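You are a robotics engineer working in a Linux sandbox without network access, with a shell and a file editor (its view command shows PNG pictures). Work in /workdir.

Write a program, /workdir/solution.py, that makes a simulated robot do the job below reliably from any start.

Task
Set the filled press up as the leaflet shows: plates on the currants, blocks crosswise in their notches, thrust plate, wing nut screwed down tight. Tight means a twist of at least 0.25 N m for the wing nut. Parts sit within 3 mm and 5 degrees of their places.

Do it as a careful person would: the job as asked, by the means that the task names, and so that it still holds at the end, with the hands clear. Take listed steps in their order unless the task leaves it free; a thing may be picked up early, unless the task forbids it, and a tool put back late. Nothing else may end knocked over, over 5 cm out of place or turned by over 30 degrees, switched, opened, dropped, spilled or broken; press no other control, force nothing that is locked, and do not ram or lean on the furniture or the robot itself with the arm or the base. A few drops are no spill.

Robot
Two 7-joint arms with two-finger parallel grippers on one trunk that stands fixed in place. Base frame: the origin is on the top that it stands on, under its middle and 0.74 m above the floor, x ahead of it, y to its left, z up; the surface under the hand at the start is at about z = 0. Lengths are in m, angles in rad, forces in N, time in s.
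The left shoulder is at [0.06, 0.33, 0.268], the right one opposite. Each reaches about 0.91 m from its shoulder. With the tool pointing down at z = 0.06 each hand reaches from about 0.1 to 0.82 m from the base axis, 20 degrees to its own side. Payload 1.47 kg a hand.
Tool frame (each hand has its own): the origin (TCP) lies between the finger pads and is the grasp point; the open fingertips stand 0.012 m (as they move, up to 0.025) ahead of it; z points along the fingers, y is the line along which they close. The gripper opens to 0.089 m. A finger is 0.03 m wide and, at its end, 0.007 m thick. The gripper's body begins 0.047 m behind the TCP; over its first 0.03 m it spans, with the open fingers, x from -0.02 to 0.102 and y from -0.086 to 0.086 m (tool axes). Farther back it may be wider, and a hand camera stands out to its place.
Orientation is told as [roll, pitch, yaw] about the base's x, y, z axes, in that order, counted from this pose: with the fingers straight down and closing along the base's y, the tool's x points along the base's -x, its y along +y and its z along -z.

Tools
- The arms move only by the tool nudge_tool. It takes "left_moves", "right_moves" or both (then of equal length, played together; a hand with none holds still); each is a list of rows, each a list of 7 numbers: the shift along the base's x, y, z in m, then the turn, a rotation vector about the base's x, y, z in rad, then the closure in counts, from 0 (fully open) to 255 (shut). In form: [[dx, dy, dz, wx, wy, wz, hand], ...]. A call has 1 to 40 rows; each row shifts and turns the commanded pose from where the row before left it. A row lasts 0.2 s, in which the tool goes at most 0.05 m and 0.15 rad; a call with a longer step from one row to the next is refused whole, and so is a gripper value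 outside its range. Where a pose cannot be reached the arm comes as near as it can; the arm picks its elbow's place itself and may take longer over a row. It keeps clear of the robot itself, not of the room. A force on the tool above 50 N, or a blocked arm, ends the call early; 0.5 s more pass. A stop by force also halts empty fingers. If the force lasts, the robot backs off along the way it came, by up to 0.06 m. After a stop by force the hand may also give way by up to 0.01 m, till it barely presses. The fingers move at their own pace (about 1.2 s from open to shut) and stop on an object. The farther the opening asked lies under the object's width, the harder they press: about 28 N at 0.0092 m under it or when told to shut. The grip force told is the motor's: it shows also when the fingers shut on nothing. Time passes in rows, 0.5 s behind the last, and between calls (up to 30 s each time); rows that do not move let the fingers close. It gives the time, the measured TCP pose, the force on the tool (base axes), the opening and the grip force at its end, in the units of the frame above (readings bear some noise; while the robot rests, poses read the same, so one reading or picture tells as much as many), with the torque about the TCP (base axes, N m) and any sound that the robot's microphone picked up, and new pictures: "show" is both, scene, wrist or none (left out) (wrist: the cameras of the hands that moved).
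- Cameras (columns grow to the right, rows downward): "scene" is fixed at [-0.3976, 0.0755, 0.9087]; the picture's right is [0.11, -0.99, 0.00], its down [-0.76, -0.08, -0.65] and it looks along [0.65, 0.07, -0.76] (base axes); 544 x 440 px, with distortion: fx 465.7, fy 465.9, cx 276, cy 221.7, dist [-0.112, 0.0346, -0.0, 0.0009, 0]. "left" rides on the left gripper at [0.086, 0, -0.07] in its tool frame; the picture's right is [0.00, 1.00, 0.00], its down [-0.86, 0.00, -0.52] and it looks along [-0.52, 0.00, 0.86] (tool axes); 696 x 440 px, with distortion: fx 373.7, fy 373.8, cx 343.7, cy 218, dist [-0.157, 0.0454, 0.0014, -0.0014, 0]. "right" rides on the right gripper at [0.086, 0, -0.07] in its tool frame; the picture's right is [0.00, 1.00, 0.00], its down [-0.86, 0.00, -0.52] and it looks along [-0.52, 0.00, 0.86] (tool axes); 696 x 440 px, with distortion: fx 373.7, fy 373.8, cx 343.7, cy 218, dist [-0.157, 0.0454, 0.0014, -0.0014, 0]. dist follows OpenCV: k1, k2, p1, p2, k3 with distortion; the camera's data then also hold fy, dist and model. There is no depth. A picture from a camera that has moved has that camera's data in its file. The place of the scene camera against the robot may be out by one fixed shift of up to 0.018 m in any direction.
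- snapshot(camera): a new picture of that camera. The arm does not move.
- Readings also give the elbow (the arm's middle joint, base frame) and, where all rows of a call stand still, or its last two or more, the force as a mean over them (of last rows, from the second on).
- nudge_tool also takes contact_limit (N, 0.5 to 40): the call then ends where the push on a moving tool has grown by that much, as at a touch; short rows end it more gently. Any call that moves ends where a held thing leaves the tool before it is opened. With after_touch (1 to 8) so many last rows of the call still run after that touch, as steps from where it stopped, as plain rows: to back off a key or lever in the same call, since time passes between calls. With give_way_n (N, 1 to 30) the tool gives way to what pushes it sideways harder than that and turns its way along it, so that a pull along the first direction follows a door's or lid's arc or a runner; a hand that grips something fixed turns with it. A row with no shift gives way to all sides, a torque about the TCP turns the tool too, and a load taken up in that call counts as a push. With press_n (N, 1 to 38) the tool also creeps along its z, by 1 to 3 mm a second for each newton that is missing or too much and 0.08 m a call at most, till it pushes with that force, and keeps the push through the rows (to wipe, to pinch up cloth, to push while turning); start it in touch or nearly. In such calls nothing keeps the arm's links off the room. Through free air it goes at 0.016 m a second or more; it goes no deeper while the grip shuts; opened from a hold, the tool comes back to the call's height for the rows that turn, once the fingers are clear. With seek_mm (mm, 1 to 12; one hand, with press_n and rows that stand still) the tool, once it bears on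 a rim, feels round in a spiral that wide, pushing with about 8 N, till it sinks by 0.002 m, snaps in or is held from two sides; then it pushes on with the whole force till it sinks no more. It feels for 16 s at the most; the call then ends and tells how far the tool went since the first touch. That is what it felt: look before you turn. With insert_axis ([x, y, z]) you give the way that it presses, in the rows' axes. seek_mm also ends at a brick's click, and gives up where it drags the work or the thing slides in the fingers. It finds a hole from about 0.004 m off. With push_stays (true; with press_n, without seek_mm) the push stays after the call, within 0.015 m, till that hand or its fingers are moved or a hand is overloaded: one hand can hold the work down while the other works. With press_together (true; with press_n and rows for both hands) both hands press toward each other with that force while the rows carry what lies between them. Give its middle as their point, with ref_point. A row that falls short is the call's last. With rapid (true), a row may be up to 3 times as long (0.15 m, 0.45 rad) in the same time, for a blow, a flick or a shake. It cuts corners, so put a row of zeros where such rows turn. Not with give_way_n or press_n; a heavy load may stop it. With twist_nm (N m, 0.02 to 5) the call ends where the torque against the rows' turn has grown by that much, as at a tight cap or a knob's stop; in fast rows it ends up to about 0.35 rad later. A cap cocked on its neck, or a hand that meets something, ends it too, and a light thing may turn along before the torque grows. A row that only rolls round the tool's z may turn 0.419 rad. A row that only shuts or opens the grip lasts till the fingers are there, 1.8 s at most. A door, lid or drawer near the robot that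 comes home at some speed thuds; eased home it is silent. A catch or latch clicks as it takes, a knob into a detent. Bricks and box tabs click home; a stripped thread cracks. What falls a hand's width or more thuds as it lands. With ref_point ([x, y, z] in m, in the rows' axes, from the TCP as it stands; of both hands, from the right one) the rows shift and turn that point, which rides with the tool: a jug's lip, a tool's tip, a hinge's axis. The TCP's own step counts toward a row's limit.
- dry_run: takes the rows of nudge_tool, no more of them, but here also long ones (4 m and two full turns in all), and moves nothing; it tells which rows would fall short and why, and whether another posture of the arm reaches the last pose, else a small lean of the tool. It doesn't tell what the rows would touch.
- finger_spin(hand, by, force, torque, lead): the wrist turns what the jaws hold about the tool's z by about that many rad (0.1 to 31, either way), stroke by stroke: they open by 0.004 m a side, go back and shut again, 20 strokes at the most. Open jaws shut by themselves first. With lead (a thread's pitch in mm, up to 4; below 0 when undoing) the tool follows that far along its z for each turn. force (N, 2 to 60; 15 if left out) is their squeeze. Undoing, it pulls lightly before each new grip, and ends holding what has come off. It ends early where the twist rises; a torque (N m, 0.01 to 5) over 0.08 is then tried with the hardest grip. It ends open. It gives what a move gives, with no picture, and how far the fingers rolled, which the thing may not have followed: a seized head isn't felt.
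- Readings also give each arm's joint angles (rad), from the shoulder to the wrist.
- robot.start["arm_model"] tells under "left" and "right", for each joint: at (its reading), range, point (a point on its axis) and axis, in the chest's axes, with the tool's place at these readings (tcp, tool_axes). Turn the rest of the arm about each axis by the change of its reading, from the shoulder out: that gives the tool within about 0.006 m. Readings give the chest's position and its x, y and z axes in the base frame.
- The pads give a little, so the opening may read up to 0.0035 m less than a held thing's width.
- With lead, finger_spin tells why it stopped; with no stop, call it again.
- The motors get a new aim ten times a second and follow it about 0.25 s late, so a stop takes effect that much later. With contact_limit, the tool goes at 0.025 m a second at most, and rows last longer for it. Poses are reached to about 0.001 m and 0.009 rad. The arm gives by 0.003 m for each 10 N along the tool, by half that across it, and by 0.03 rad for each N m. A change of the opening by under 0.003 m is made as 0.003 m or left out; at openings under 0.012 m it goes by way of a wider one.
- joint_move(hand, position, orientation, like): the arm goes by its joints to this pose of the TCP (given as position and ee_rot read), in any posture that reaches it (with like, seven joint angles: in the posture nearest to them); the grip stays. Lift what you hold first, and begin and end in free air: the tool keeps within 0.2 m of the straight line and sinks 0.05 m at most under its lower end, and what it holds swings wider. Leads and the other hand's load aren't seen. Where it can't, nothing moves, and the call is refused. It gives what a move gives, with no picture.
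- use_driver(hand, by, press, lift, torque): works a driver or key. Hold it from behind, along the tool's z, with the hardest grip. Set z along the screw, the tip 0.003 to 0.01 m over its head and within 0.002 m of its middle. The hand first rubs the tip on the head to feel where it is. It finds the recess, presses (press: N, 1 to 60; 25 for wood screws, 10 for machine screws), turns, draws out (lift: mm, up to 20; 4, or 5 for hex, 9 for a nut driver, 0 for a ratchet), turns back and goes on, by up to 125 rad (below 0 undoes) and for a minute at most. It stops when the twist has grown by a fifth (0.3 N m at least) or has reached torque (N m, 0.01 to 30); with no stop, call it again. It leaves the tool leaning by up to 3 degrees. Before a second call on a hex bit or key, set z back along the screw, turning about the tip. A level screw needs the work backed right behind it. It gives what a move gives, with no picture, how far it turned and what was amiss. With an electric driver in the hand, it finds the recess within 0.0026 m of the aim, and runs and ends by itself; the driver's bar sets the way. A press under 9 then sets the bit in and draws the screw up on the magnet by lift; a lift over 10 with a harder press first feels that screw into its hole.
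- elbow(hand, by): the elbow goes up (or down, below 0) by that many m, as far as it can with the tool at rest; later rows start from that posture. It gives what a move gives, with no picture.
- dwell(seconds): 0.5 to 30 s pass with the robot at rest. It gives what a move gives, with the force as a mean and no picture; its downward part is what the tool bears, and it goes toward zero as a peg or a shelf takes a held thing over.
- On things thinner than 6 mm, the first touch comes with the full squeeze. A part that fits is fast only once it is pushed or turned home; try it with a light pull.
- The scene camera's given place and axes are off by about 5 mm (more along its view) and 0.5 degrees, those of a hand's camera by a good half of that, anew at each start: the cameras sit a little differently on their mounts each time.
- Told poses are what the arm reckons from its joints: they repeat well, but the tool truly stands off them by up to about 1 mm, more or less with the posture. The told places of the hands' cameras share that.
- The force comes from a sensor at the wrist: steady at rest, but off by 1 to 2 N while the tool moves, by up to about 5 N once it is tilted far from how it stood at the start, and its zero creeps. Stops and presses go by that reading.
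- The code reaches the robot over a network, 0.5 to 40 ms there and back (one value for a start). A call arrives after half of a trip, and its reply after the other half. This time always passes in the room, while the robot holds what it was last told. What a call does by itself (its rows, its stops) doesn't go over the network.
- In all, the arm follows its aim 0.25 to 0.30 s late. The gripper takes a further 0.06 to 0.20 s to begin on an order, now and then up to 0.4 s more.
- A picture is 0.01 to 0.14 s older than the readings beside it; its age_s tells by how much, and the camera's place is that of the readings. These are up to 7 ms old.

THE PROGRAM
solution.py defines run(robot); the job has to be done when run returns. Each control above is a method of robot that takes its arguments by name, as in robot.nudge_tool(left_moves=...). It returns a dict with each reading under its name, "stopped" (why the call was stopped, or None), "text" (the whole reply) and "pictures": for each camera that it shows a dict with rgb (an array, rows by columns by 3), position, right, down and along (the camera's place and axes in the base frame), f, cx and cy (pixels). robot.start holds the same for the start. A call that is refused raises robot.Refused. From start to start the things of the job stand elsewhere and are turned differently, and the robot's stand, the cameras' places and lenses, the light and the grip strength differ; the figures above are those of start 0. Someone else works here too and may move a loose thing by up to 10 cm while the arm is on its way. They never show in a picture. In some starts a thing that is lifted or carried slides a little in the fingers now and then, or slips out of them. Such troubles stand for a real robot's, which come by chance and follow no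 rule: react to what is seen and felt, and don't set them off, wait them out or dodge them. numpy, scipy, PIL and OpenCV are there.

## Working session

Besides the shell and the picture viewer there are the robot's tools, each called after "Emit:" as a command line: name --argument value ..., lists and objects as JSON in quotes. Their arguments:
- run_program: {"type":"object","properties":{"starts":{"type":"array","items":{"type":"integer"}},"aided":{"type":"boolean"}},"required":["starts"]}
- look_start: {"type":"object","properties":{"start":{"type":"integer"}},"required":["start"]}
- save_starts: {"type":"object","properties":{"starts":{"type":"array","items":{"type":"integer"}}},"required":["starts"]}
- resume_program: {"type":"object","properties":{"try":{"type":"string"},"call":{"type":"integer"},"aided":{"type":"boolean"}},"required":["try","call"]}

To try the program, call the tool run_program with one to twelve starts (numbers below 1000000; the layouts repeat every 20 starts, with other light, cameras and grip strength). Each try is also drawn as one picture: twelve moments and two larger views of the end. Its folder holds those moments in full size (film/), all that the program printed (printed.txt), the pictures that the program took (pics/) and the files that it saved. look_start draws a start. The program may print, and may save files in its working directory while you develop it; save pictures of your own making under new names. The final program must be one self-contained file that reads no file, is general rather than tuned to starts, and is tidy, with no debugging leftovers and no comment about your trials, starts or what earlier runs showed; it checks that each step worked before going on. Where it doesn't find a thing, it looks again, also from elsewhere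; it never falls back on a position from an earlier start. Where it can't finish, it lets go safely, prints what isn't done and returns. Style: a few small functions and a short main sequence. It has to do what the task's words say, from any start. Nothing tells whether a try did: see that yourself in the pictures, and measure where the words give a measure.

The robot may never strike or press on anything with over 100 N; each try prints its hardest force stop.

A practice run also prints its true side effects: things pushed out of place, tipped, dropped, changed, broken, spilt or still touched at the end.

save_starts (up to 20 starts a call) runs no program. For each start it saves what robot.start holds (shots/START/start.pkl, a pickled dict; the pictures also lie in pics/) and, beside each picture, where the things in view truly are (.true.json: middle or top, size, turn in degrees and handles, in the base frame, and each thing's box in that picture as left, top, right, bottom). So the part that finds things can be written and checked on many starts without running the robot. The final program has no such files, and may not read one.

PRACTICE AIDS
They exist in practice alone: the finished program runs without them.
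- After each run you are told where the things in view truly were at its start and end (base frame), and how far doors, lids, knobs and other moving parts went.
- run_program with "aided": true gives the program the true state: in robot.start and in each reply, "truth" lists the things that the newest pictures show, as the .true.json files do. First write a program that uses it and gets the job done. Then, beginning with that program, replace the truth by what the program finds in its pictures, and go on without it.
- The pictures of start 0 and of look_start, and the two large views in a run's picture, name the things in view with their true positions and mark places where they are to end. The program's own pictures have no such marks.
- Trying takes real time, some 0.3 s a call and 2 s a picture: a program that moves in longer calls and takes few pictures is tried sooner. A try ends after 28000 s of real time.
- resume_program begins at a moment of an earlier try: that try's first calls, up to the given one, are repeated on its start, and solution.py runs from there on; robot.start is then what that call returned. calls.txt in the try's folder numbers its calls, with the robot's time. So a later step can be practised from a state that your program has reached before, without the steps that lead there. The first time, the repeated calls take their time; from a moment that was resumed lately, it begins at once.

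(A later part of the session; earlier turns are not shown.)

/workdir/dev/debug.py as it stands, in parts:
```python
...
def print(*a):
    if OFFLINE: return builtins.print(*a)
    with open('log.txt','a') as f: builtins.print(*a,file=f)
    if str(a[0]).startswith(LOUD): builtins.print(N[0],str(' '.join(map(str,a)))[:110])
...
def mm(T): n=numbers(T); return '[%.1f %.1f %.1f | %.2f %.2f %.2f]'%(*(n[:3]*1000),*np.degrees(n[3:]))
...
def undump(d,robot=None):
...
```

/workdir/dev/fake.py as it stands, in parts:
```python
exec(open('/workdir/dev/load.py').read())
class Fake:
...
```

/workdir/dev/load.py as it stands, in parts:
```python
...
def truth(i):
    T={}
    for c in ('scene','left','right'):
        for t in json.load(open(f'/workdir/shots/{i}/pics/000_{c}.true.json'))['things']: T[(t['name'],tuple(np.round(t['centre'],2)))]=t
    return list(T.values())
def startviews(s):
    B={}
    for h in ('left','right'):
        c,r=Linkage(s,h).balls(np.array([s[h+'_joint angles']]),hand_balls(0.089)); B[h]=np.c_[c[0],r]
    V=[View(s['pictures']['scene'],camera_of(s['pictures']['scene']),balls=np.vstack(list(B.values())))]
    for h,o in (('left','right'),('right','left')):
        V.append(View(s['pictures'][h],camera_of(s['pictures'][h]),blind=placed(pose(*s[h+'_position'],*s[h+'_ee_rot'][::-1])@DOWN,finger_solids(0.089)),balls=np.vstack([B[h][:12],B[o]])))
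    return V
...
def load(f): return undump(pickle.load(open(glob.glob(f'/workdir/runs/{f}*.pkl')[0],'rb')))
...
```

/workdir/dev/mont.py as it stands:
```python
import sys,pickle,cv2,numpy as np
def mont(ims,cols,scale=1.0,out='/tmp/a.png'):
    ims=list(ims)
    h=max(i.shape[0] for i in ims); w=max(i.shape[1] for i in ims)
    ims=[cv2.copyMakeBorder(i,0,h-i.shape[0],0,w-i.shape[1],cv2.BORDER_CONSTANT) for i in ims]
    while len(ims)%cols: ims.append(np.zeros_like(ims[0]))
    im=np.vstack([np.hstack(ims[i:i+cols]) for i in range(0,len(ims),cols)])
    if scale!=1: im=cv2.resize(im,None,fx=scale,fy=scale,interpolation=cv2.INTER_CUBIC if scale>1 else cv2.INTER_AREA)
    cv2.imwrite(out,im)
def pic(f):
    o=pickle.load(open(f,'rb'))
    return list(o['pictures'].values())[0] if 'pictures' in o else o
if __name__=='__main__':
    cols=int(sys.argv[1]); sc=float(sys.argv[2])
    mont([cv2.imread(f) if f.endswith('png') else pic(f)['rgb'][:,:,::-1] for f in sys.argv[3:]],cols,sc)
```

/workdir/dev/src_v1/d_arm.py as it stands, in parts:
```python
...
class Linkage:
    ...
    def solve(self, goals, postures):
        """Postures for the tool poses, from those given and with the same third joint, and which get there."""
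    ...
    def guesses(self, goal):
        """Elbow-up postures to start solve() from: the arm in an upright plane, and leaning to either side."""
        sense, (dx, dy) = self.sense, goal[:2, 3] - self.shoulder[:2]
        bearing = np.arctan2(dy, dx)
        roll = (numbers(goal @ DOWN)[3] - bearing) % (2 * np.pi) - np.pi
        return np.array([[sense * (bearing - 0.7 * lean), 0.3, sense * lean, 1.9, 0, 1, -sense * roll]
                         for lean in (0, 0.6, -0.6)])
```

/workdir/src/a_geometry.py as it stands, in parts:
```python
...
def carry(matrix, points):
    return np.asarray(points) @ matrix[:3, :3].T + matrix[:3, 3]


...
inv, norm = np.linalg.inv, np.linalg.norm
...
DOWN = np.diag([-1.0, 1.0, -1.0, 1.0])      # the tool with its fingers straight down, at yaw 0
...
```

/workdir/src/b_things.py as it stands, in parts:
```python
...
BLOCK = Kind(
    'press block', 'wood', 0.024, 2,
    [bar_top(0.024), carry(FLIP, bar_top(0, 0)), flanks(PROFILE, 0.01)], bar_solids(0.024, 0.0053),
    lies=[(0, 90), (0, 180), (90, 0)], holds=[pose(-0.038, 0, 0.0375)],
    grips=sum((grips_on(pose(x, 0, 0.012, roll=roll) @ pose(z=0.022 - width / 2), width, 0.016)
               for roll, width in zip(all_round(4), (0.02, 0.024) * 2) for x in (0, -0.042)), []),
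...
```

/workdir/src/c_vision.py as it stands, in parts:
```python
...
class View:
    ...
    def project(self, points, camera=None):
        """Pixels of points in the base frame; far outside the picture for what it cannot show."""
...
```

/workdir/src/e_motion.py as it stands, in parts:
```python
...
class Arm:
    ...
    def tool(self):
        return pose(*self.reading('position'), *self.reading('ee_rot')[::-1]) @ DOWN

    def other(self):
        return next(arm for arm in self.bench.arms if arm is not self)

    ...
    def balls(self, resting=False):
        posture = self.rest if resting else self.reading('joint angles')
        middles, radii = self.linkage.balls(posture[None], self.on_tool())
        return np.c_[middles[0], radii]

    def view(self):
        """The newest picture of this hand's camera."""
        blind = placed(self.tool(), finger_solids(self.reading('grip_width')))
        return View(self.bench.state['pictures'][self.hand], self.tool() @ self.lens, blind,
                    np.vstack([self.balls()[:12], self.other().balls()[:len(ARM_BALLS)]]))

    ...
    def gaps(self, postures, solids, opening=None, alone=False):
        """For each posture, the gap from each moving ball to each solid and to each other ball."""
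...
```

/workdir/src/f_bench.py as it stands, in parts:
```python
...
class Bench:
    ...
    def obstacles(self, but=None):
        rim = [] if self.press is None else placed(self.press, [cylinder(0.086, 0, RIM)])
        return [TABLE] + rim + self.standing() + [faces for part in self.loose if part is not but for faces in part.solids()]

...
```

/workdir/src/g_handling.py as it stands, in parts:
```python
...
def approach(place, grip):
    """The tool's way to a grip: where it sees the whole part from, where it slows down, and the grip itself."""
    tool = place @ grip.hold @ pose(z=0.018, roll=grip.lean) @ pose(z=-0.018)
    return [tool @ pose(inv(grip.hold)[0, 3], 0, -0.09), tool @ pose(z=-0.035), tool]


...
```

```bash
cd /workdir; cut -c1-330 runs/019_start22/log.txt | head -150
```

```text
furniture 0.676296 1.189797
wall 0.8733729 [287.1 429.9 0.0 | -45.00 0.00 0.00]
press 0.94 [417.0 218.4 0.0 | -135.15 0.00 0.00] mount [0.8 1.0 -0.7 | 0.00 0.09 -0.36]
survey ['block', 'block', 'block', 'block', 'block', 'block', 'g nut', 'plate', 'plate', 'plate', 'plate']
TAKE pressing plate [22] 3 2
  seen True [542.3 448.5 0.0 | -14.24 0.00 0.00] was off by [-0.4 0.1 0.0 | 0.27 0.00 0.00]
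  closed False 0.0201 0.02
  held [-38.2 -0.2 -42.9 | -179.95 0.35 0.09] share 0.76
  held [-37.6 -0.2 -44.1 | -179.99 1.96 0.12] share 0.78
  held [-37.6 -0.2 -44.2 | 179.90 2.12 0.14] share 0.81
  drift 0.85 [0.2 -0.5 0.3 | 0.11 0.00 0.00]
  down True [-0.3 -0.2 0.1 | -0.14 -0.17 0.15] [ 0.  -0.2 -0.1] [ 0.1  -0.01  0.  ] [38]
  drift 0.87 [0.1 -0.4 0.4 | -0.02 0.00 0.00]
  lies [-0.5 31.4 123.9 | -0.00 -0.05 0.08] share 0.89 [439.5 196.5 123.9 | -135.16 -0.05 0.08]
TAKE pressing plate [42] 2 1
  seen True [432.8 384.7 -0.0 | 134.84 0.00 0.00] was off by [-1.3 -4.1 -0.0 | 0.09 0.00 0.00]
  closed False 0.0201 0.02
  held [-39.1 0.0 -43.3 | -0.38 -0.65 -0.06] share 0.81
SLIP pressing plate [53] [501.9 370.4 176.8 | 112.51 0.52 -5.80]
   call 53 nudge_tool stopped: stopped in row 12 (left hand): the held thing left the tool; the commanded pose is now the measured one
   call 53 ['heard: thud']
Trying again: the pressing plate slipped out of the fingers.
  examined [('plate', '0.98 0.89', '[482.1 369.8 -0.0 | 110.67 0.00 0.00]'), ('plate', '0.79 0.92', '[482.0 369.9 11.8 | -69.34 -0.00 179.62]'), ('plate', '0.49 0.19', '[492.0 361.2 29.9 | -37.55 -4.90 -173.00]'), ('plate', '0.42 0.08', '[502.3 394.7 33.1 | 60.00 0.71 178.50]'), ('plate', '0.41 0.07', '[463.3 396.6 32.3 | 125.80
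TAKE pressing plate [59] 2 1
  seen True [482.3 369.6 -0.0 | 110.65 0.00 0.00] was off by [-0.3 -0.1 0.0 | -0.02 0.00 0.00]
  closed False 0.0201 0.02
SLIP pressing plate [68] [482.5 369.4 35.8 | 110.70 0.00 0.00]
   call 68 nudge_tool stopped: stopped in row 4 (left hand): the held thing left the tool; the commanded pose is now the measured one
Trying again: the pressing plate slipped out of the fingers.
  examined [('plate', '0.99 0.83', '[482.2 371.7 -0.0 | 110.34 0.00 0.00]'), ('plate', '0.80 0.88', '[482.0 371.6 11.5 | -69.62 -0.19 179.47]'), ('plate', '0.46 0.16', '[470.5 391.2 29.9 | -69.51 0.45 179.13]'), ('plate', '0.43 0.18', '[505.2 359.7 29.8 | -29.99 -4.86 176.54]'), ('plate', '0.41 0.13', '[487.7 339.4 27.8 | 97.44 
TAKE pressing plate [74] 2 1
  seen True [482.1 371.2 -0.0 | 110.26 0.00 0.00] was off by [-0.5 0.3 -0.0 | -0.08 0.00 0.00]
  closed False 0.0201 0.02
  held [-38.7 -0.2 -43.4 | -0.07 -0.64 -0.07] share 0.78
  held [-38.9 -0.2 -43.2 | -0.08 -0.32 -0.01] share 0.79
  held [-39.0 -0.2 -43.1 | -0.10 -0.25 -0.04] share 0.86
  drift 0.77 [0.3 0.1 -0.0 | -0.03 0.00 0.00]
  down True [0.3 -1.2 11.7 | 0.29 -0.14 -0.21] [ 0.1 -0.2  0.3] [-0.03  0.01  0.  ] [90]
  drift 0.77 [0.2 -0.5 0.4 | -0.01 0.00 0.00]
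  lies [-1.7 -30.1 130.5 | 175.88 -1.79 -9.42] share 0.93 [397.0 241.0 130.5 | 40.73 -1.79 -9.42]
TAKE pressing plate [94] 1 1
  seen True [397.4 242.2 130.9 | 40.72 -2.21 -9.40] was off by [1.1 0.6 0.5 | -0.08 -0.41 0.02]
  closed False 0.0201 0.02
  held [-39.2 -0.2 -43.8 | 179.94 0.41 0.03] share 0.72
  held [-39.1 -0.2 -43.7 | 179.96 0.46 0.09] share 0.80
  held [-39.4 -0.2 -43.6 | 180.00 0.06 0.09] share 0.84
  drift 0.89 [-0.4 0.0 0.2 | 0.06 0.00 0.00]
  down True [-0.2 -0.3 -0.2 | -0.25 -0.17 -0.08] [ 0.3 -0.2  0.5] [0.02 0.07 0.  ] [109]
  drift 0.87 [-0.3 0.1 0.1 | 0.00 0.00 0.00]
  lies [0.3 -31.8 123.3 | 179.74 -0.03 0.49] share 0.97 [394.4 240.7 123.3 | 44.59 -0.03 0.49]
TAKE press block [113] 6 6
  seen True [392.7 -88.6 -0.0 | 122.84 0.00 0.00] was off by [0.4 -0.7 -0.0 | -0.06 0.00 0.00]
  closed False 0.0201 0.02
  held [-37.5 -0.2 -37.2 | -0.14 -0.57 -0.00] share 0.77
  held [-37.5 -0.2 -37.0 | -0.17 -0.40 0.01] share 0.74
  held [-37.5 -0.2 -37.0 | -0.17 -0.37 0.02] share 0.76
  drift 0.72 [-0.3 -0.0 0.6 | -0.03 0.00 0.00]
  down True [-0.5 -0.3 -0.3 | 0.29 -0.26 -0.21] [ 0.3 -0.1  0.6] [0.03 0.09 0.  ] [129]
  drift 0.76 [-0.1 0.1 0.5 | -0.03 0.00 0.00]
  lies [-32.2 0.6 145.6 | -89.67 0.58 0.16] share 0.85 [440.3 240.7 145.6 | 135.18 0.58 0.16]
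TAKE press block [133] 5 5
  seen True [288.5 -140.9 0.0 | -61.15 0.00 0.00] was off by [0.5 0.5 -0.0 | -0.11 0.00 0.00]
  closed False 0.0201 0.02
  held [-37.4 -0.3 -37.1 | -0.13 -0.79 -0.00] share 0.80
  held [-37.4 -0.2 -37.0 | -0.13 -0.78 0.00] share 0.73
  held [-37.5 -0.2 -36.9 | -0.12 -0.57 0.01] share 0.80
  drift 0.74 [-0.0 -0.0 0.6 | 0.08 0.00 0.00]
  down True [-0.2 -0.1 0.1 | 0.06 0.06 -0.17] [ 0.1 -0.3  0.4] [0.06 0.05 0.  ] [149]
  drift 0.71 [-0.0 0.2 0.7 | 0.00 0.00 0.00]
  lies [32.3 0.1 145.9 | -89.84 0.51 0.27] share 0.88 [394.2 195.6 145.9 | 135.01 0.51 0.27]
TAKE press block [153] 4 4
  seen True [95.6 -128.7 0.0 | -5.33 0.00 0.00] was off by [0.7 0.2 0.0 | 0.18 0.00 0.00]
  closed False 0.0 0.02
Trying again: the press block was not between the fingers.
  examined [('block', '0.96 0.81', '[22.5 -76.1 -0.0 | 176.81 0.00 0.00]'), ('block', '0.71 0.81', '[22.5 -76.1 -0.0 | 176.84 0.00 0.00]'), ('block', '0.70 0.33', '[-12.4 -74.2 0.0 | -3.13 0.00 0.00]'), ('block', '0.88 0.54', '[23.0 -66.3 13.8 | -3.02 0.03 89.45]'), ('block', '0.76 0.54', '[21.7 -90.0 13.6 | 176.90 -0.20 88.85]'
TAKE press block [175] 4 2
  seen True [274.7 352.6 0.0 | -115.71 0.00 0.00] was off by [0.4 0.0 0.0 | 0.11 0.00 0.00]
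  closed False 0.0201 0.02
  held [-38.4 -0.0 -37.4 | -0.15 -0.49 -0.01] share 0.77
SLIP press block [187] [312.1 363.1 89.5 | 64.13 -0.49 0.39]
   call 187 nudge_tool stopped: stopped in row 5 (left hand): the held thing left the tool; the commanded pose is now the measured one
Trying again: the press block slipped out of the fingers.
  examined [('block', '1.04 0.28', '[316.6 377.2 -0.0 | -94.25 0.00 0.00]'), ('block', '0.70 0.19', '[317.5 399.1 0.0 | 89.20 0.00 0.00]'), ('block', '0.68 0.15', '[315.9 344.6 0.0 | -87.66 0.00 0.00]'), ('block', '0.96 0.99', '[304.3 378.3 9.7 | 85.81 0.15 89.79]'), ('block', '0.77 1.00', '[304.3 378.3 9.8 | 85.82 0.14 90.01]')
TAKE press block [194] 4 0
BRING left press block tipped [185.0 61.6 25.1 | 124.68 0.20 179.13] [194]
  seen True [185.3 61.1 23.9 | 125.08 0.57 179.65] was off by [-0.6 0.0 1.1 | -0.40 -0.37 0.52]
  closed False 0.0201 0.02
  held [41.8 -0.7 -9.8 | 179.69 -0.33 179.98] share 0.62
  held [41.5 -0.5 -10.2 | 179.59 -0.35 179.98] share 0.56
  held [41.5 -0.5 -10.2 | 179.59 -0.35 179.98] share 0.00
Trying again: the press block cannot be made out in the fingers.
  held [47.0 -0.5 -12.3 | 179.70 -0.06 179.99] share 0.72
  put aside [182.3 -15.2 24.4 | 0.13 1.07 179.87] 0.87
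TAKE press block [232] 4 0
BRING left press block tipped [182.3 -15.2 24.4 | 0.13 1.07 179.87] [232]
  seen True [181.3 -15.4 24.1 | 0.27 0.34 -179.97] was off by [-1.0 0.2 0.2 | -0.13 0.74 0.15]
  closed False 0.0201 0.02
  held [-0.3 -0.2 -8.8 | 179.82 0.86 -180.00] share 0.68
  held [0.7 -0.1 -8.2 | 179.86 0.69 -180.00] share 0.58
  held [0.7 -0.2 -8.2 | 179.77 0.69 180.00] share 0.69
  closed False 0.0201 0.02
  held [2.2 -1.0 -53.1 | -0.85 -52.22 0.69] share 0.83
  held [2.5 -0.9 -53.8 | -0.60 -51.13 0.50] share 0.78
  put aside [281.5 -15.2 -1.2 | 0.38 0.47 0.12] 0.88
TAKE press block [288] 4 1
  seen True [281.0 -14.6 0.4 | 0.16 -0.27 0.12] was off by [-0.5 0.6 1.6 | -0.22 -0.74 -0.00]
  closed False 0.0201 0.02
  held [-38.2 -0.2 -37.7 | -0.07 -0.33 -0.00] share 0.80
  held [-38.1 -0.1 -37.6 | -0.03 -0.84 -0.00] share 0.68
  held [-38.2 -0.1 -37.6 | -0.06 -0.39 -0.00] share 0.77
  drift 0.82 [-0.3 -0.2 0.6 | 0.07 0.00 0.00]
  down True [0.4 0.1 0.1 | 0.09 0.01 0.28] [ 0.6 -0.3  0.7] [ 0.05  0.09 -0.01] [307]
  drift 0.79 [-0.1 -0.0 0.4 | -0.01 0.00 0.00]
  lies [0.4 32.2 159.8 | 0.05 0.29 0.39] share 0.87 [439.5 195.3 159.8 | -135.10 0.29 0.39]
TAKE press block [311] 3 1
  seen True [219.8 170.3 0.0 | -50.83 0.00 0.00] was off by [-0.6 -0.3 0.0 | 0.11 0.00 0.00]
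  closed False 0.0201 0.02
SLIP press block [319] [221.1 172.2 35.2 | -51.11 0.00 -8.71]
   call 319 nudge_tool stopped: stopped in row 4 (left hand): the held thing left the tool; the commanded pose is now the measured one
Trying again: the press block slipped out of the fingers.
  examined [('block', '1.04 0.83', '[220.1 169.2 0.0 | -48.15 0.00 0.00]'), ('block', '0.70 0.21', '[197.7 194.2 -0.0 | 131.86 0.00 0.00]'), ('block', '0.68 0.27', '[234.1 150.4 -0.0 | 131.96 0.00 0.00]'), ('block', '0.99 0.48', '[210.9 161.2 14.1 | 131.99 -0.30 102.35]'), ('block', '0.89 0.53', '[229.3 177.7 11.8 | -47.92 0.66 
TAKE press block [326] 3 0
BRING left press block tipped [220.2 169.0 24.0 | -48.16 0.05 -179.84] [326]
  seen False [220.7 168.5 23.4 | -48.13 -0.94 179.94] was off by [0.7 0.0 0.7 | -0.02 1.00 -0.23]
Trying again: the press block is no longer where it was.
  examined [('block', '1.04 0.83', '[220.3 169.1 -0.0 | -48.22 0.00 0.00]'), ('block', '0.70 0.31', '[204.5 185.2 0.0 | 137.68 0.00 0.00]'), ('block', '0.69 0.37', '[232.9 155.7 -0.0 | -44.81 0.00 0.00]'), ('block', '0.99 0.51', '[211.0 161.2 13.8 | 132.01 -0.50 102.69]'), ('block', '0.88 0.53', '[229.8 177.9 11.1 | -48.03 0.68 
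TAKE press block [336] 3 0
BRING left press block tipped [220.4 169.1 23.6 | -48.15 0.22 -179.93] [336]
  seen False [221.4 167.6 23.5 | -48.01 -0.09 -179.99] was off by [1.7 0.2 0.1 | -0.14 0.31 -0.06]
Trying again: the press block is no longer where it was.
  examined [('block', '1.04 0.83', '[220.0 169.1 -0.0 | 131.83 0.00 0.00]'), ('block', '0.70 0.27', '[196.7 195.2 -0.0 | 131.83 0.00 0.00]'), ('block', '0.69 0.39', '[232.4 155.9 -0.0 | 134.88 0.00 0.00]'), ('block', '0.99 0.52', '[210.8 161.1 13.9 | 131.91 -0.14 102.92]'), ('block', '0.93 0.52', '[210.8 161.0 13.9 | 131.92 -0.1
TAKE press block [346] 3 0
BRING left press block tipped [220.2 169.0 23.7 | 131.84 -0.07 179.86] [346]
  seen False [221.4 167.5 23.7 | 131.98 0.26 -179.84] was off by [-1.9 -0.1 0.0 | -0.13 -0.33 0.29]
Trying again: the press block is no longer where it was.
  examined [('block', '1.04 0.80', '[220.2 169.0 -0.0 | -48.28 0.00 0.00]'), ('block', '0.70 0.38', '[232.7 155.9 -0.0 | 135.03 0.00 0.00]'), ('block', '0.70 0.28', '[196.8 195.1 -0.0 | -48.36 0.00 0.00]'), ('block', '0.99 0.50', '[211.2 161.1 13.4 | 131.86 -0.26 102.45]'), ('block', '0.91 0.52', '[229.5 177.9 10.8 | -47.97 0.83
TAKE press block [356] 3 0
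BRING left press block tipped [220.4 169.1 23.3 | -48.16 0.19 -179.71] [356]
  seen False [221.2 167.9 23.3 | -48.13 -0.19 -179.84] was off by [1.3 0.2 0.0 | -0.04 0.38 -0.12]
Trying again: the press block is no longer where it was.
  examined [('block', '1.04 0.84', '[220.3 169.0 -0.0 | 131.89 0.00 0.00]'), ('block', '0.71 0.28', '[206.8 187.1 -0.0 | -47.95 0.00 0.00]'), ('block', '0.68 0.40', '[232.6 155.8 -0.0 | -44.88 0.00 0.00]'), ('block', '0.99 0.51', '[228.3 176.7 8.6 | -48.00 0.14 77.22]'), ('block', '0.85 0.55', '[211.9 161.7 14.0 | 132.17 -0.68 9
TAKE press block [366] 3 0
BRING left press block tipped [220.4 169.0 23.7 | -48.11 0.06 -179.97] [366]
  seen False [221.3 167.7 23.4 | -48.04 -0.15 -179.90] was off by [1.6 0.1 0.4 | -0.07 0.21 0.07]
Trying again: the press block is no longer where it was.
  examined [('block', '1.04 0.84', '[220.3 169.3 0.0 | 131.89 0.00 0.00]'), ('block', '0.70 0.30', '[206.9 187.4 0.0 | -47.93 0.00 0.00]'), ('block', '0.69 0.36', '[233.5 155.3 -0.0 | 135.40 0.00 0.00]'), ('block', '0.99 0.50', '[211.0 161.1 14.1 | 131.88 -0.02 103.06]'), ('block', '0.91 0.50', '[229.5 177.9 14.1 | -48.06 0.19 1
TAKE press block [376] 3 0
BRING left press block tipped [220.4 169.1 23.9 | -48.08 0.14 -179.73] [376]
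  seen False [221.2 167.7 23.6 | -47.96 -0.21 179.74] was off by [1.6 0.4 0.4 | -0.12 0.35 -0.54]
Trying again: the press block is no longer where it was.
```

```bash
cd /workdir; for r in 019_start22 019_start4; do ls runs/$r/pics/*.png | wc -l; ls -l --time-style=full-iso runs/$r/*.pkl | awk '{print $7,$9}' | sed -n '1p;10p;30p;$p'; done; head -12 runs/019_start22/calls.txt | cut -c1-150; sed -n '20,45p' runs/019_start22/calls.txt | cut -c1-110; ls runs/019_start22/*.pkl | xargs -n1 basename | tr '\n' ' '
cat > /tmp/t2.py <<'EOF'
exec(open('/workdir/dev/load.py').read())
ims=[]
import re
fs=sorted(glob.glob('/workdir/runs/019_start22/*_held.pkl'))
for f in fs:
    b=undump(pickle.load(open(f,'rb'))); n=int(f.split('/')[-1][:4])
    a=b.main
    if a.held and a.held.kind is BLOCK and (n in range(140,146) or n in range(295,303) or n in range(200,205)) and 'left' in b.state['pictures']:
        v=a.view(); q=v.project(carry(a.tool()@a.held.place,BLOCK.points)); c=q.mean(0).astype(int)
        im=cv2.resize(v.picture['rgb'][0:440,c[0]-75:c[0]+75,::-1],None,fx=2,fy=2,interpolation=cv2.INTER_CUBIC); cv2.putText(im,str(n),(5,25),0,0.8,(0,255,255),2); ims.append(im)
mont(ims[:5],5)
EOF
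python3 /tmp/t2.py
```

```text
115
11:57:17.666903160 runs/019_start22/0022_survey.pkl
12:01:03.366551991 runs/019_start22/0059_examine.pkl
12:10:14.798094857 runs/019_start22/0143_held.pkl
12:41:18.329584538 runs/019_start22/0419_trouble.pkl
307
11:57:18.499998815 runs/019_start4/0022_survey.pkl
12:01:52.829172786 runs/019_start4/0063_hover.pkl
12:08:59.404323046 runs/019_start4/0144_hover.pkl
13:51:49.821862619 runs/019_start4/0995_trouble.pkl
1 2.3 s joint_move
2 3.0 s nudge_tool
3 5.3 s joint_move
4 6.0 s nudge_tool
5 8.2 s joint_move
6 9.0 s nudge_tool
7 11.2 s joint_move
8 12.0 s nudge_tool
9 20.2 s joint_move
10 21.9 s joint_move
11 25.5 s joint_move
12 26.3 s nudge_tool
20 37.5 s nudge_tool
21 39.5 s joint_move
22 40.3 s nudge_tool
23 71.7 s nudge_tool
24 76.2 s joint_move
25 77.2 s joint_move
26 78.0 s nudge_tool
27 82.5 s nudge_tool
28 83.8 s nudge_tool
29 86.0 s nudge_tool
30 87.2 s nudge_tool
31 88.5 s nudge_tool
32 89.3 s nudge_tool
33 96.4 s nudge_tool
34 97.2 s nudge_tool
35 100.3 s nudge_tool
36 101.1 s nudge_tool
37 102.5 s nudge_tool
38 107.4 s nudge_tool
39 108.5 s nudge_tool
40 109.7 s nudge_tool
41 111.1 s nudge_tool
42 111.8 s nudge_tool
43 113.1 s nudge_tool
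44 115.4 s joint_move
45 116.4 s joint_move
0022_survey.pkl 0026_hover.pkl 0032_held.pkl 0034_held.pkl 0036_held.pkl 0042_placed.pkl 0046_hover.pkl 0052_held.pkl 0053_trouble.pkl 0059_examine.pkl 0063_hover.pkl 0068_trouble.pkl 0074_examine.pkl 0078_hover.pkl 0084_held.pkl 0086_held.pkl 0088_held.pkl 0094_placed.pkl 0097_hover.pkl 0103_held.pkl 0105_held.pkl 0107_held.pkl 0113_placed.pkl 0117_hover.pkl 0123_held.pkl 0125_held.pkl 0127_held.pkl 0133_placed.pkl 0137_hover.pkl 0143_held.pkl 0145_held.pkl 0147_held.pkl 0153_placed.pkl 0157_hover.pkl 0164_trouble.pkl 0175_examine.pkl 0180_hover.pkl 0186_held.pkl 0187_trouble.pkl 0194_examine.pkl 0200_hover.pkl 0206_held.pkl 0214_held.pkl 0217_held.pkl 0217_trouble.pkl 0227_held.pkl 0235_hover.pkl 0241_held.pkl 0249_held.pkl 0252_held.pkl 0252_meet.pkl 0260_held.pkl 0283_held.pkl 0295_hover.pkl 0301_held.pkl 0303_held.pkl 0305_held.pkl 0311_placed.pkl 0314_hover.pkl 0319_trouble.pkl 0326_examine.pkl 0329_hover.pkl 0329_trouble.pkl 0336_examine.pkl 0339_hover.pkl 0339_trouble.pkl 0346_examine.pkl 0349_hover.pkl 0349_trouble.pkl 0356_examine.pkl 0359_hover.pkl 0359_trouble.pkl 0366_examine.pkl 0369_hover.pkl 0369_trouble.pkl 0376_examine.pkl 0379_hover.pkl 0379_trouble.pkl 0386_examine.pkl 0389_hover.pkl 0389_trouble.pkl 0396_examine.pkl 0399_hover.pkl 0399_trouble.pkl 0406_examine.pkl 0409_hover.pkl 0409_trouble.pkl 0416_examine.pkl 0419_hover.pkl 0419_trouble.pkl 
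```

View /tmp/a.png

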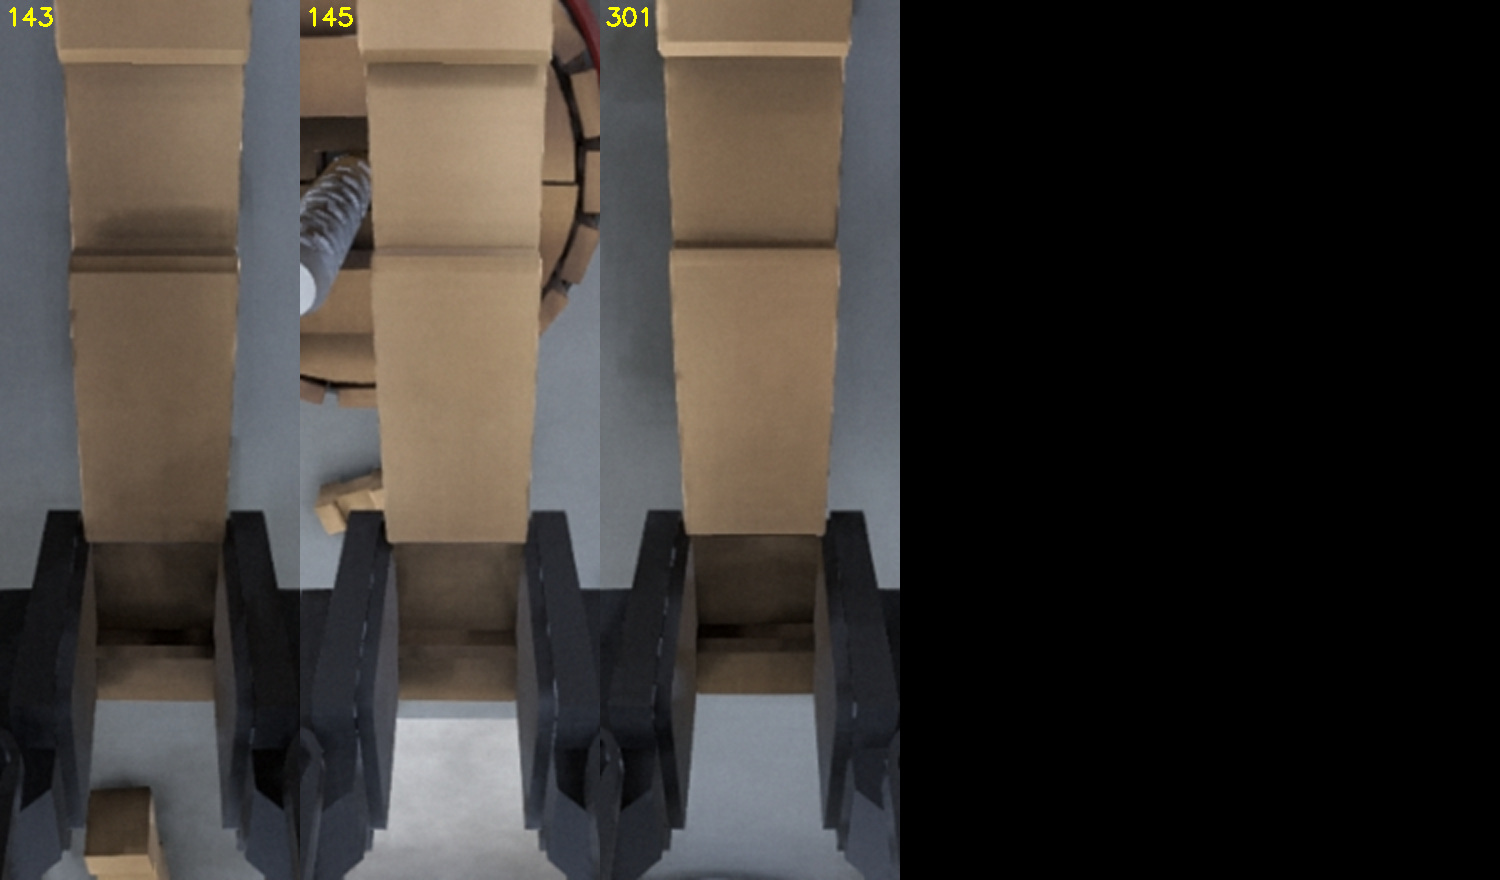

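```bash
cd /workdir; grep -v "^  held\|^  closed False 0.0201\|drift" runs/019_start4/log.txt | cut -c1-200 | head -90; grep "  held" runs/019_start4/log.txt | tail -16
```

```text
furniture 0.6924552 1.0812857
wall 0.6797329 [196.0 428.0 0.0 | 0.00 0.00 0.00]
press 0.95 [449.7 -40.4 -0.0 | -179.85 0.00 0.00] mount [0.4 -1.3 -1.4 | -0.11 -0.11 0.02]
survey ['block', 'block', 'block', 'block', 'block', 'block', 'g nut', 'plate', 'plate', 'plate']
TAKE pressing plate [22] 2 2
  seen True [656.6 -10.3 0.0 | -18.93 0.00 0.00] was off by [0.1 -0.6 0.0 | -0.07 0.00 0.00]
  closed False 0.0 0.02
Trying again: the pressing plate was not between the fingers.
  examined [('plate', '1.01 0.87', '[645.9 56.7 -0.0 | -15.21 0.00 0.00]'), ('plate', '0.96 0.86', '[643.4 -124.0 -0.0 | 174.28 0.00 0.00]'), ('plate', '0.78 0.88', '[646.0 56.8 11.4 | 164.83 -0.12 -1
TAKE pressing plate [39] 2 2
  seen True [646.3 56.4 -0.0 | -15.15 0.00 0.00] was off by [0.4 -0.2 0.0 | 0.06 0.00 0.00]
  closed False 0.02 0.02
  down True [-0.3 -0.7 -0.5 | 0.09 0.06 -0.13] [ 0.1 -0.1  0.5] [ 0.05  0.03 -0.01] [54]
  lies [-0.2 -31.6 123.6 | -179.93 -0.01 0.05] share 0.95 [449.9 -8.9 123.6 | 0.22 -0.01 0.05]
TAKE pressing plate [58] 1 1
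  seen True [643.4 -123.9 -0.0 | 174.27 0.00 0.00] was off by [-0.0 -0.1 -0.0 | -0.01 0.00 0.00]
  closed False 0.02 0.02
  down True [-0.0 0.7 -0.3 | -0.25 0.10 0.11] [0.3 0.2 0.4] [-0.02  0.09 -0.01] [75]
  lies [0.2 32.7 123.5 | -0.32 0.08 0.30] share 0.93 [449.6 -73.2 123.5 | 179.83 0.08 0.30]
TAKE press block [79] 6 4
  seen True [250.6 -3.2 -0.0 | 50.17 0.00 0.00] was off by [0.5 0.8 -0.0 | 0.08 0.00 0.00]
  closed False 0.02 0.02
  down True [0.1 -0.3 0.2 | 0.00 0.25 -0.10] [0.  0.1 0.9] [ 0.02  0.03 -0.01] [95]
  lies [32.0 0.4 145.1 | 90.09 -0.26 0.17] share 0.94 [417.7 -40.9 145.1 | -89.76 -0.26 0.17]
TAKE press block [99] 5 3
  seen True [431.0 179.0 -0.0 | 110.17 0.00 0.00] was off by [0.1 -0.2 -0.0 | 0.06 0.00 0.00]
  closed False 0.02 0.02
  down True [0.1 0.0 -0.5 | -0.30 -0.19 0.17] [-0.2 -0.1  0.5] [ 0.05 -0.01 -0.01] [116]
  lies [-31.6 0.2 145.4 | -90.32 0.34 0.31] share 0.88 [481.3 -40.6 145.4 | 89.83 0.34 0.31]
TAKE press block [120] 4 2
  seen True [225.5 145.6 0.0 | 74.79 0.00 0.00] was off by [0.6 -1.2 0.0 | -0.16 0.00 0.00]
  closed False 0.02 0.02
  down True [0.5 0.3 -0.1 | -0.12 -0.27 -0.23] [ 0.3 -0.3  0.9] [ 0.02  0.03 -0.02] [136]
  lies [0.3 -31.5 159.3 | -0.14 -0.07 -0.10] share 0.95 [449.4 -9.0 159.3 | -179.99 -0.07 -0.10]
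TAKE press block [140] 3 1
  seen True [221.7 -281.5 -0.0 | -36.59 0.00 0.00] was off by [-2.0 -2.5 -0.0 | 0.22 0.00 0.00]
  closed False 0.02 0.02
  down True [0.4 -0.0 0.3 | 0.14 -0.11 -0.12] [0.1 0.3 1. ] [ 0.02  0.03 -0.01] [156]
  lies [-0.0 32.2 159.6 | -179.81 0.34 -0.17] share 0.84 [449.8 -72.6 159.6 | 0.34 0.34 -0.17]
TAKE press block [160] 2 0
BRING left press block  [129.4 30.9 0.0 | -167.99 0.00 0.00] [160]
  seen True [130.0 31.4 0.0 | -168.15 0.00 0.00] was off by [-0.6 -0.4 0.0 | -0.15 0.00 0.00]
  closed False 0.02 0.02
  put aside [239.4 -40.6 0.2 | 59.85 -0.42 0.46] 0.82
TAKE press block [178] 2 1
  seen True [239.1 -40.5 0.2 | 59.78 -0.42 0.46] was off by [-0.1 0.3 -0.0 | -0.08 0.00 0.00]
  closed False 0.02 0.02
  down True [0.1 -0.4 -0.5 | 0.15 -0.17 0.17] [0.3 0.4 1.5] [-0.06  0.06 -0.02] [193]
  lies [31.7 0.4 173.0 | -89.79 0.14 0.61] share 0.83 [418.0 -40.9 173.0 | 90.36 0.14 0.61]
TAKE press block [197] 1 0
BRING left press block  [102.1 -196.5 -0.0 | 124.29 0.00 0.00] [197]
  seen True [97.9 -196.9 0.0 | 124.72 0.00 0.00] was off by [2.1 3.7 0.0 | 0.43 0.00 0.00]
  closed False 0.02 0.02
  put aside [216.7 -176.5 -0.1 | 120.26 -0.04 0.11] 0.89
TAKE press block [217] 1 1
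  seen True [216.5 -176.7 -0.1 | 120.39 -0.04 0.11] was off by [-0.0 0.4 -0.0 | 0.14 0.00 0.00]
  closed False 0.02 0.02
  down True [-0.5 -0.1 0.1 | -0.39 -0.47 0.17] [ 0.1 -0.2  0.7] [ 0.05  0.01 -0.01] [232]
  lies [-32.5 0.4 173.2 | -90.47 0.13 0.48] share 0.91 [482.2 -40.8 173.2 | 89.68 0.13 0.48]
TAKE thrust plate [236] 1 0
BRING left thrust plate  [800.5 79.1 0.0 | -0.48 0.00 0.00] [236]
  seen True [800.6 78.7 0.0 | 7.43 0.00 0.00] was off by [0.1 -0.4 0.0 | 7.92 0.00 0.00]
  closed False 0.036 0.036
  put aside [709.7 29.1 1.9 | 120.19 0.95 0.22] 0.88
TAKE thrust plate [253] 1 1
  seen True [709.9 28.3 1.6 | 120.16 -0.28 -0.03] was off by [-0.8 0.2 -0.3 | -0.02 -1.22 -0.25]
Trying again: the thrust plate lies otherwise than it seemed.
TAKE thrust plate [256] 1 1
  seen True [710.7 28.2 1.9 | 119.97 -0.67 0.31] was off by [-0.5 -0.7 0.3 | -0.19 -0.40 0.34]
Trying again: the thrust plate lies otherwise than it seemed.
TAKE thrust plate [259] 1 1
  seen True [710.1 28.0 1.8 | 120.47 0.04 0.43] was off by [0.1 0.6 -0.1 | 0.50 0.72 0.12]
  closed False 0.0368 0.036
SLIP thrust plate [269] [671.5 -6.5 138.0 | 122.26 -0.03 -7.77]
   call 269 nudge_tool stopped: stopped in row 9 (left hand): the held thing left the tool; the commanded pose is now the measured one
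   call 269 ['heard: thud']
Trying again: the thrust plate slipped out of the fingers.
  examined [('plate', '0.79 0.74', '[678.1 5.8 0.0 | -0.41 0.00 0.00]'), ('plate', '1.00 0.80', '[677.7 5.6 0.8 | 1.50 0.23 -0.13]')]
TAKE thrust plate [275] 1 1
  seen True [678.1 5.4 0.8 | 1.74 0.23 -0.13] was off by [0.4 -0.3 0.0 | 0.24 0.00 0.00]
  closed False 0.036 0.036
SLIP thrust plate [285] [651.1 20.5 144.3 | 61.28 -0.31 0.16]
   call 285 nudge_tool stopped: stopped in row 8 (left hand): the held thing left the tool; the commanded pose is now the measured one
   call 285 ['heard: thud']
Trying again: the thrust plate slipped out of the fingers.
  examined [('plate', '0.80 0.71', '[661.5 13.0 0.0 | 1.62 0.00 0.00]'), ('plate', '1.00 0.84', '[661.3 13.1 0.9 | 0.06 0.75 -0.31]')]
TAKE thrust plate [291] 1 1
  seen True [661.2 12.6 0.9 | 0.81 0.76 -0.30] was off by [-0.1 -0.5 0.0 | 0.75 0.00 0.00]
  closed False 0.036 0.036
  down True [-0.2 -0.7 0.5 | -0.42 0.25 0.09] [ 0.3 -0.2 -1.6] [ 0.03  0.   -0.03] [307]
  held [17.0 -0.2 -33.6 | 0.04 -26.91 -0.03] share 0.75
  held [-38.2 -0.3 -37.3 | 0.40 -0.30 -0.01] share 0.78
  held [-38.1 -0.3 -37.3 | 0.38 -0.61 -0.01] share 0.72
  held [-38.1 -0.3 -37.3 | 0.36 -0.47 -0.00] share 0.78
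  held [15.3 -0.1 -30.1 | -0.02 -25.54 0.02] share 0.91
  held [15.3 -0.1 -30.1 | -0.03 -25.55 0.03] share 0.98
  held [-0.3 -0.2 -32.1 | -0.03 -2.75 0.02] share 0.51
  held [0.6 -0.2 -31.4 | -0.03 -0.49 -0.07] share 0.85
  held [-0.1 -0.2 -31.6 | -0.03 -1.16 -0.10] share 0.79
  held [-0.1 -0.2 -31.6 | -0.04 -1.11 -0.21] share 0.91
  held [-0.1 -0.2 -31.6 | -0.03 -1.13 -0.31] share 0.93
  held [-10.8 -0.7 -61.8 | 0.12 -26.21 -0.05] share 0.86
  held [-10.5 -0.7 -62.1 | 0.41 -26.34 -0.17] share 0.75
  held [0.7 -0.0 -30.0 | -0.19 -1.11 -0.01] share 0.71
  held [0.7 -0.0 -29.8 | -0.23 -1.36 -0.01] share 0.68
  held [0.7 -0.0 -29.8 | -0.26 -1.38 -0.02] share 0.60
```

```bash
cd /workdir; cat > /tmp/t2.py <<'EOF'
exec(open('/workdir/dev/load.py').read())
print({t['name']:t['size'] for t in truth(2)})
b=load('019_start22/0022'); 
for p in b.loose: print(p.kind.name,mm(p.place),end='; ')
b=load('019_start22/0194'); print()
for p in b.loose: print(p.kind.name,mm(p.place),p.sure,end='; ')
print()
part=min(b.loose,key=lambda p:norm(p.place[:2,3]-[0.022,-0.076]))
def names(b,arm,but=None): 
    return ['own%d'%i for i in range(9)]+['oth%d'%i for i in range(len(arm.other().balls()))]+['sol%d'%i for i in range(len(b.obstacles(but)))]
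for a in b.arms:
  nm=names(b,a,part); out=[]
  for g in BLOCK.tops:
    path=approach(part.place,g); Q=a.linkage.guesses(path[0]); res=[]
    for k in range(3):
        q=Q[k:k+1]; w=[]
        for T in path:
            q,ok=a.linkage.solve([T],q); x=a.gaps(q,b.obstacles(part),0.034,True)[0]; i,j=np.unravel_index(x.argmin(),x.shape); w.append((round(float(x.min()),3) if ok[0] else -1,int(i+5),nm[j]))
        out.append((min(w)[0],mm(g.hold@DOWN),g.lean,k,w))
  for o in sorted(out,key=lambda o:-o[0])[:5]: print(a.hand,o)
EOF
python3 /tmp/t2.py
```

```text
{'pressing plate': [0.138, 0.067, 0.032], 'press block': [0.11, 0.02, 0.024], 'thrust plate': [0.088, 0.088, 0.018], 'wing nut': [0.087, 0.032, 0.036], 'juice dish': [0.072, 0.068, 0.025]}Traceback (most recent call last):
  File "/tmp/t2.py", line 4, in <module>
    for p in b.loose: print(p.kind.name,mm(p.place),end='; ')
                      ~~~~~^^^^^^^^^^^^^^^^^^^^^^^^^^^^^^^^^^
TypeError: print() got an unexpected keyword argument 'end'
```

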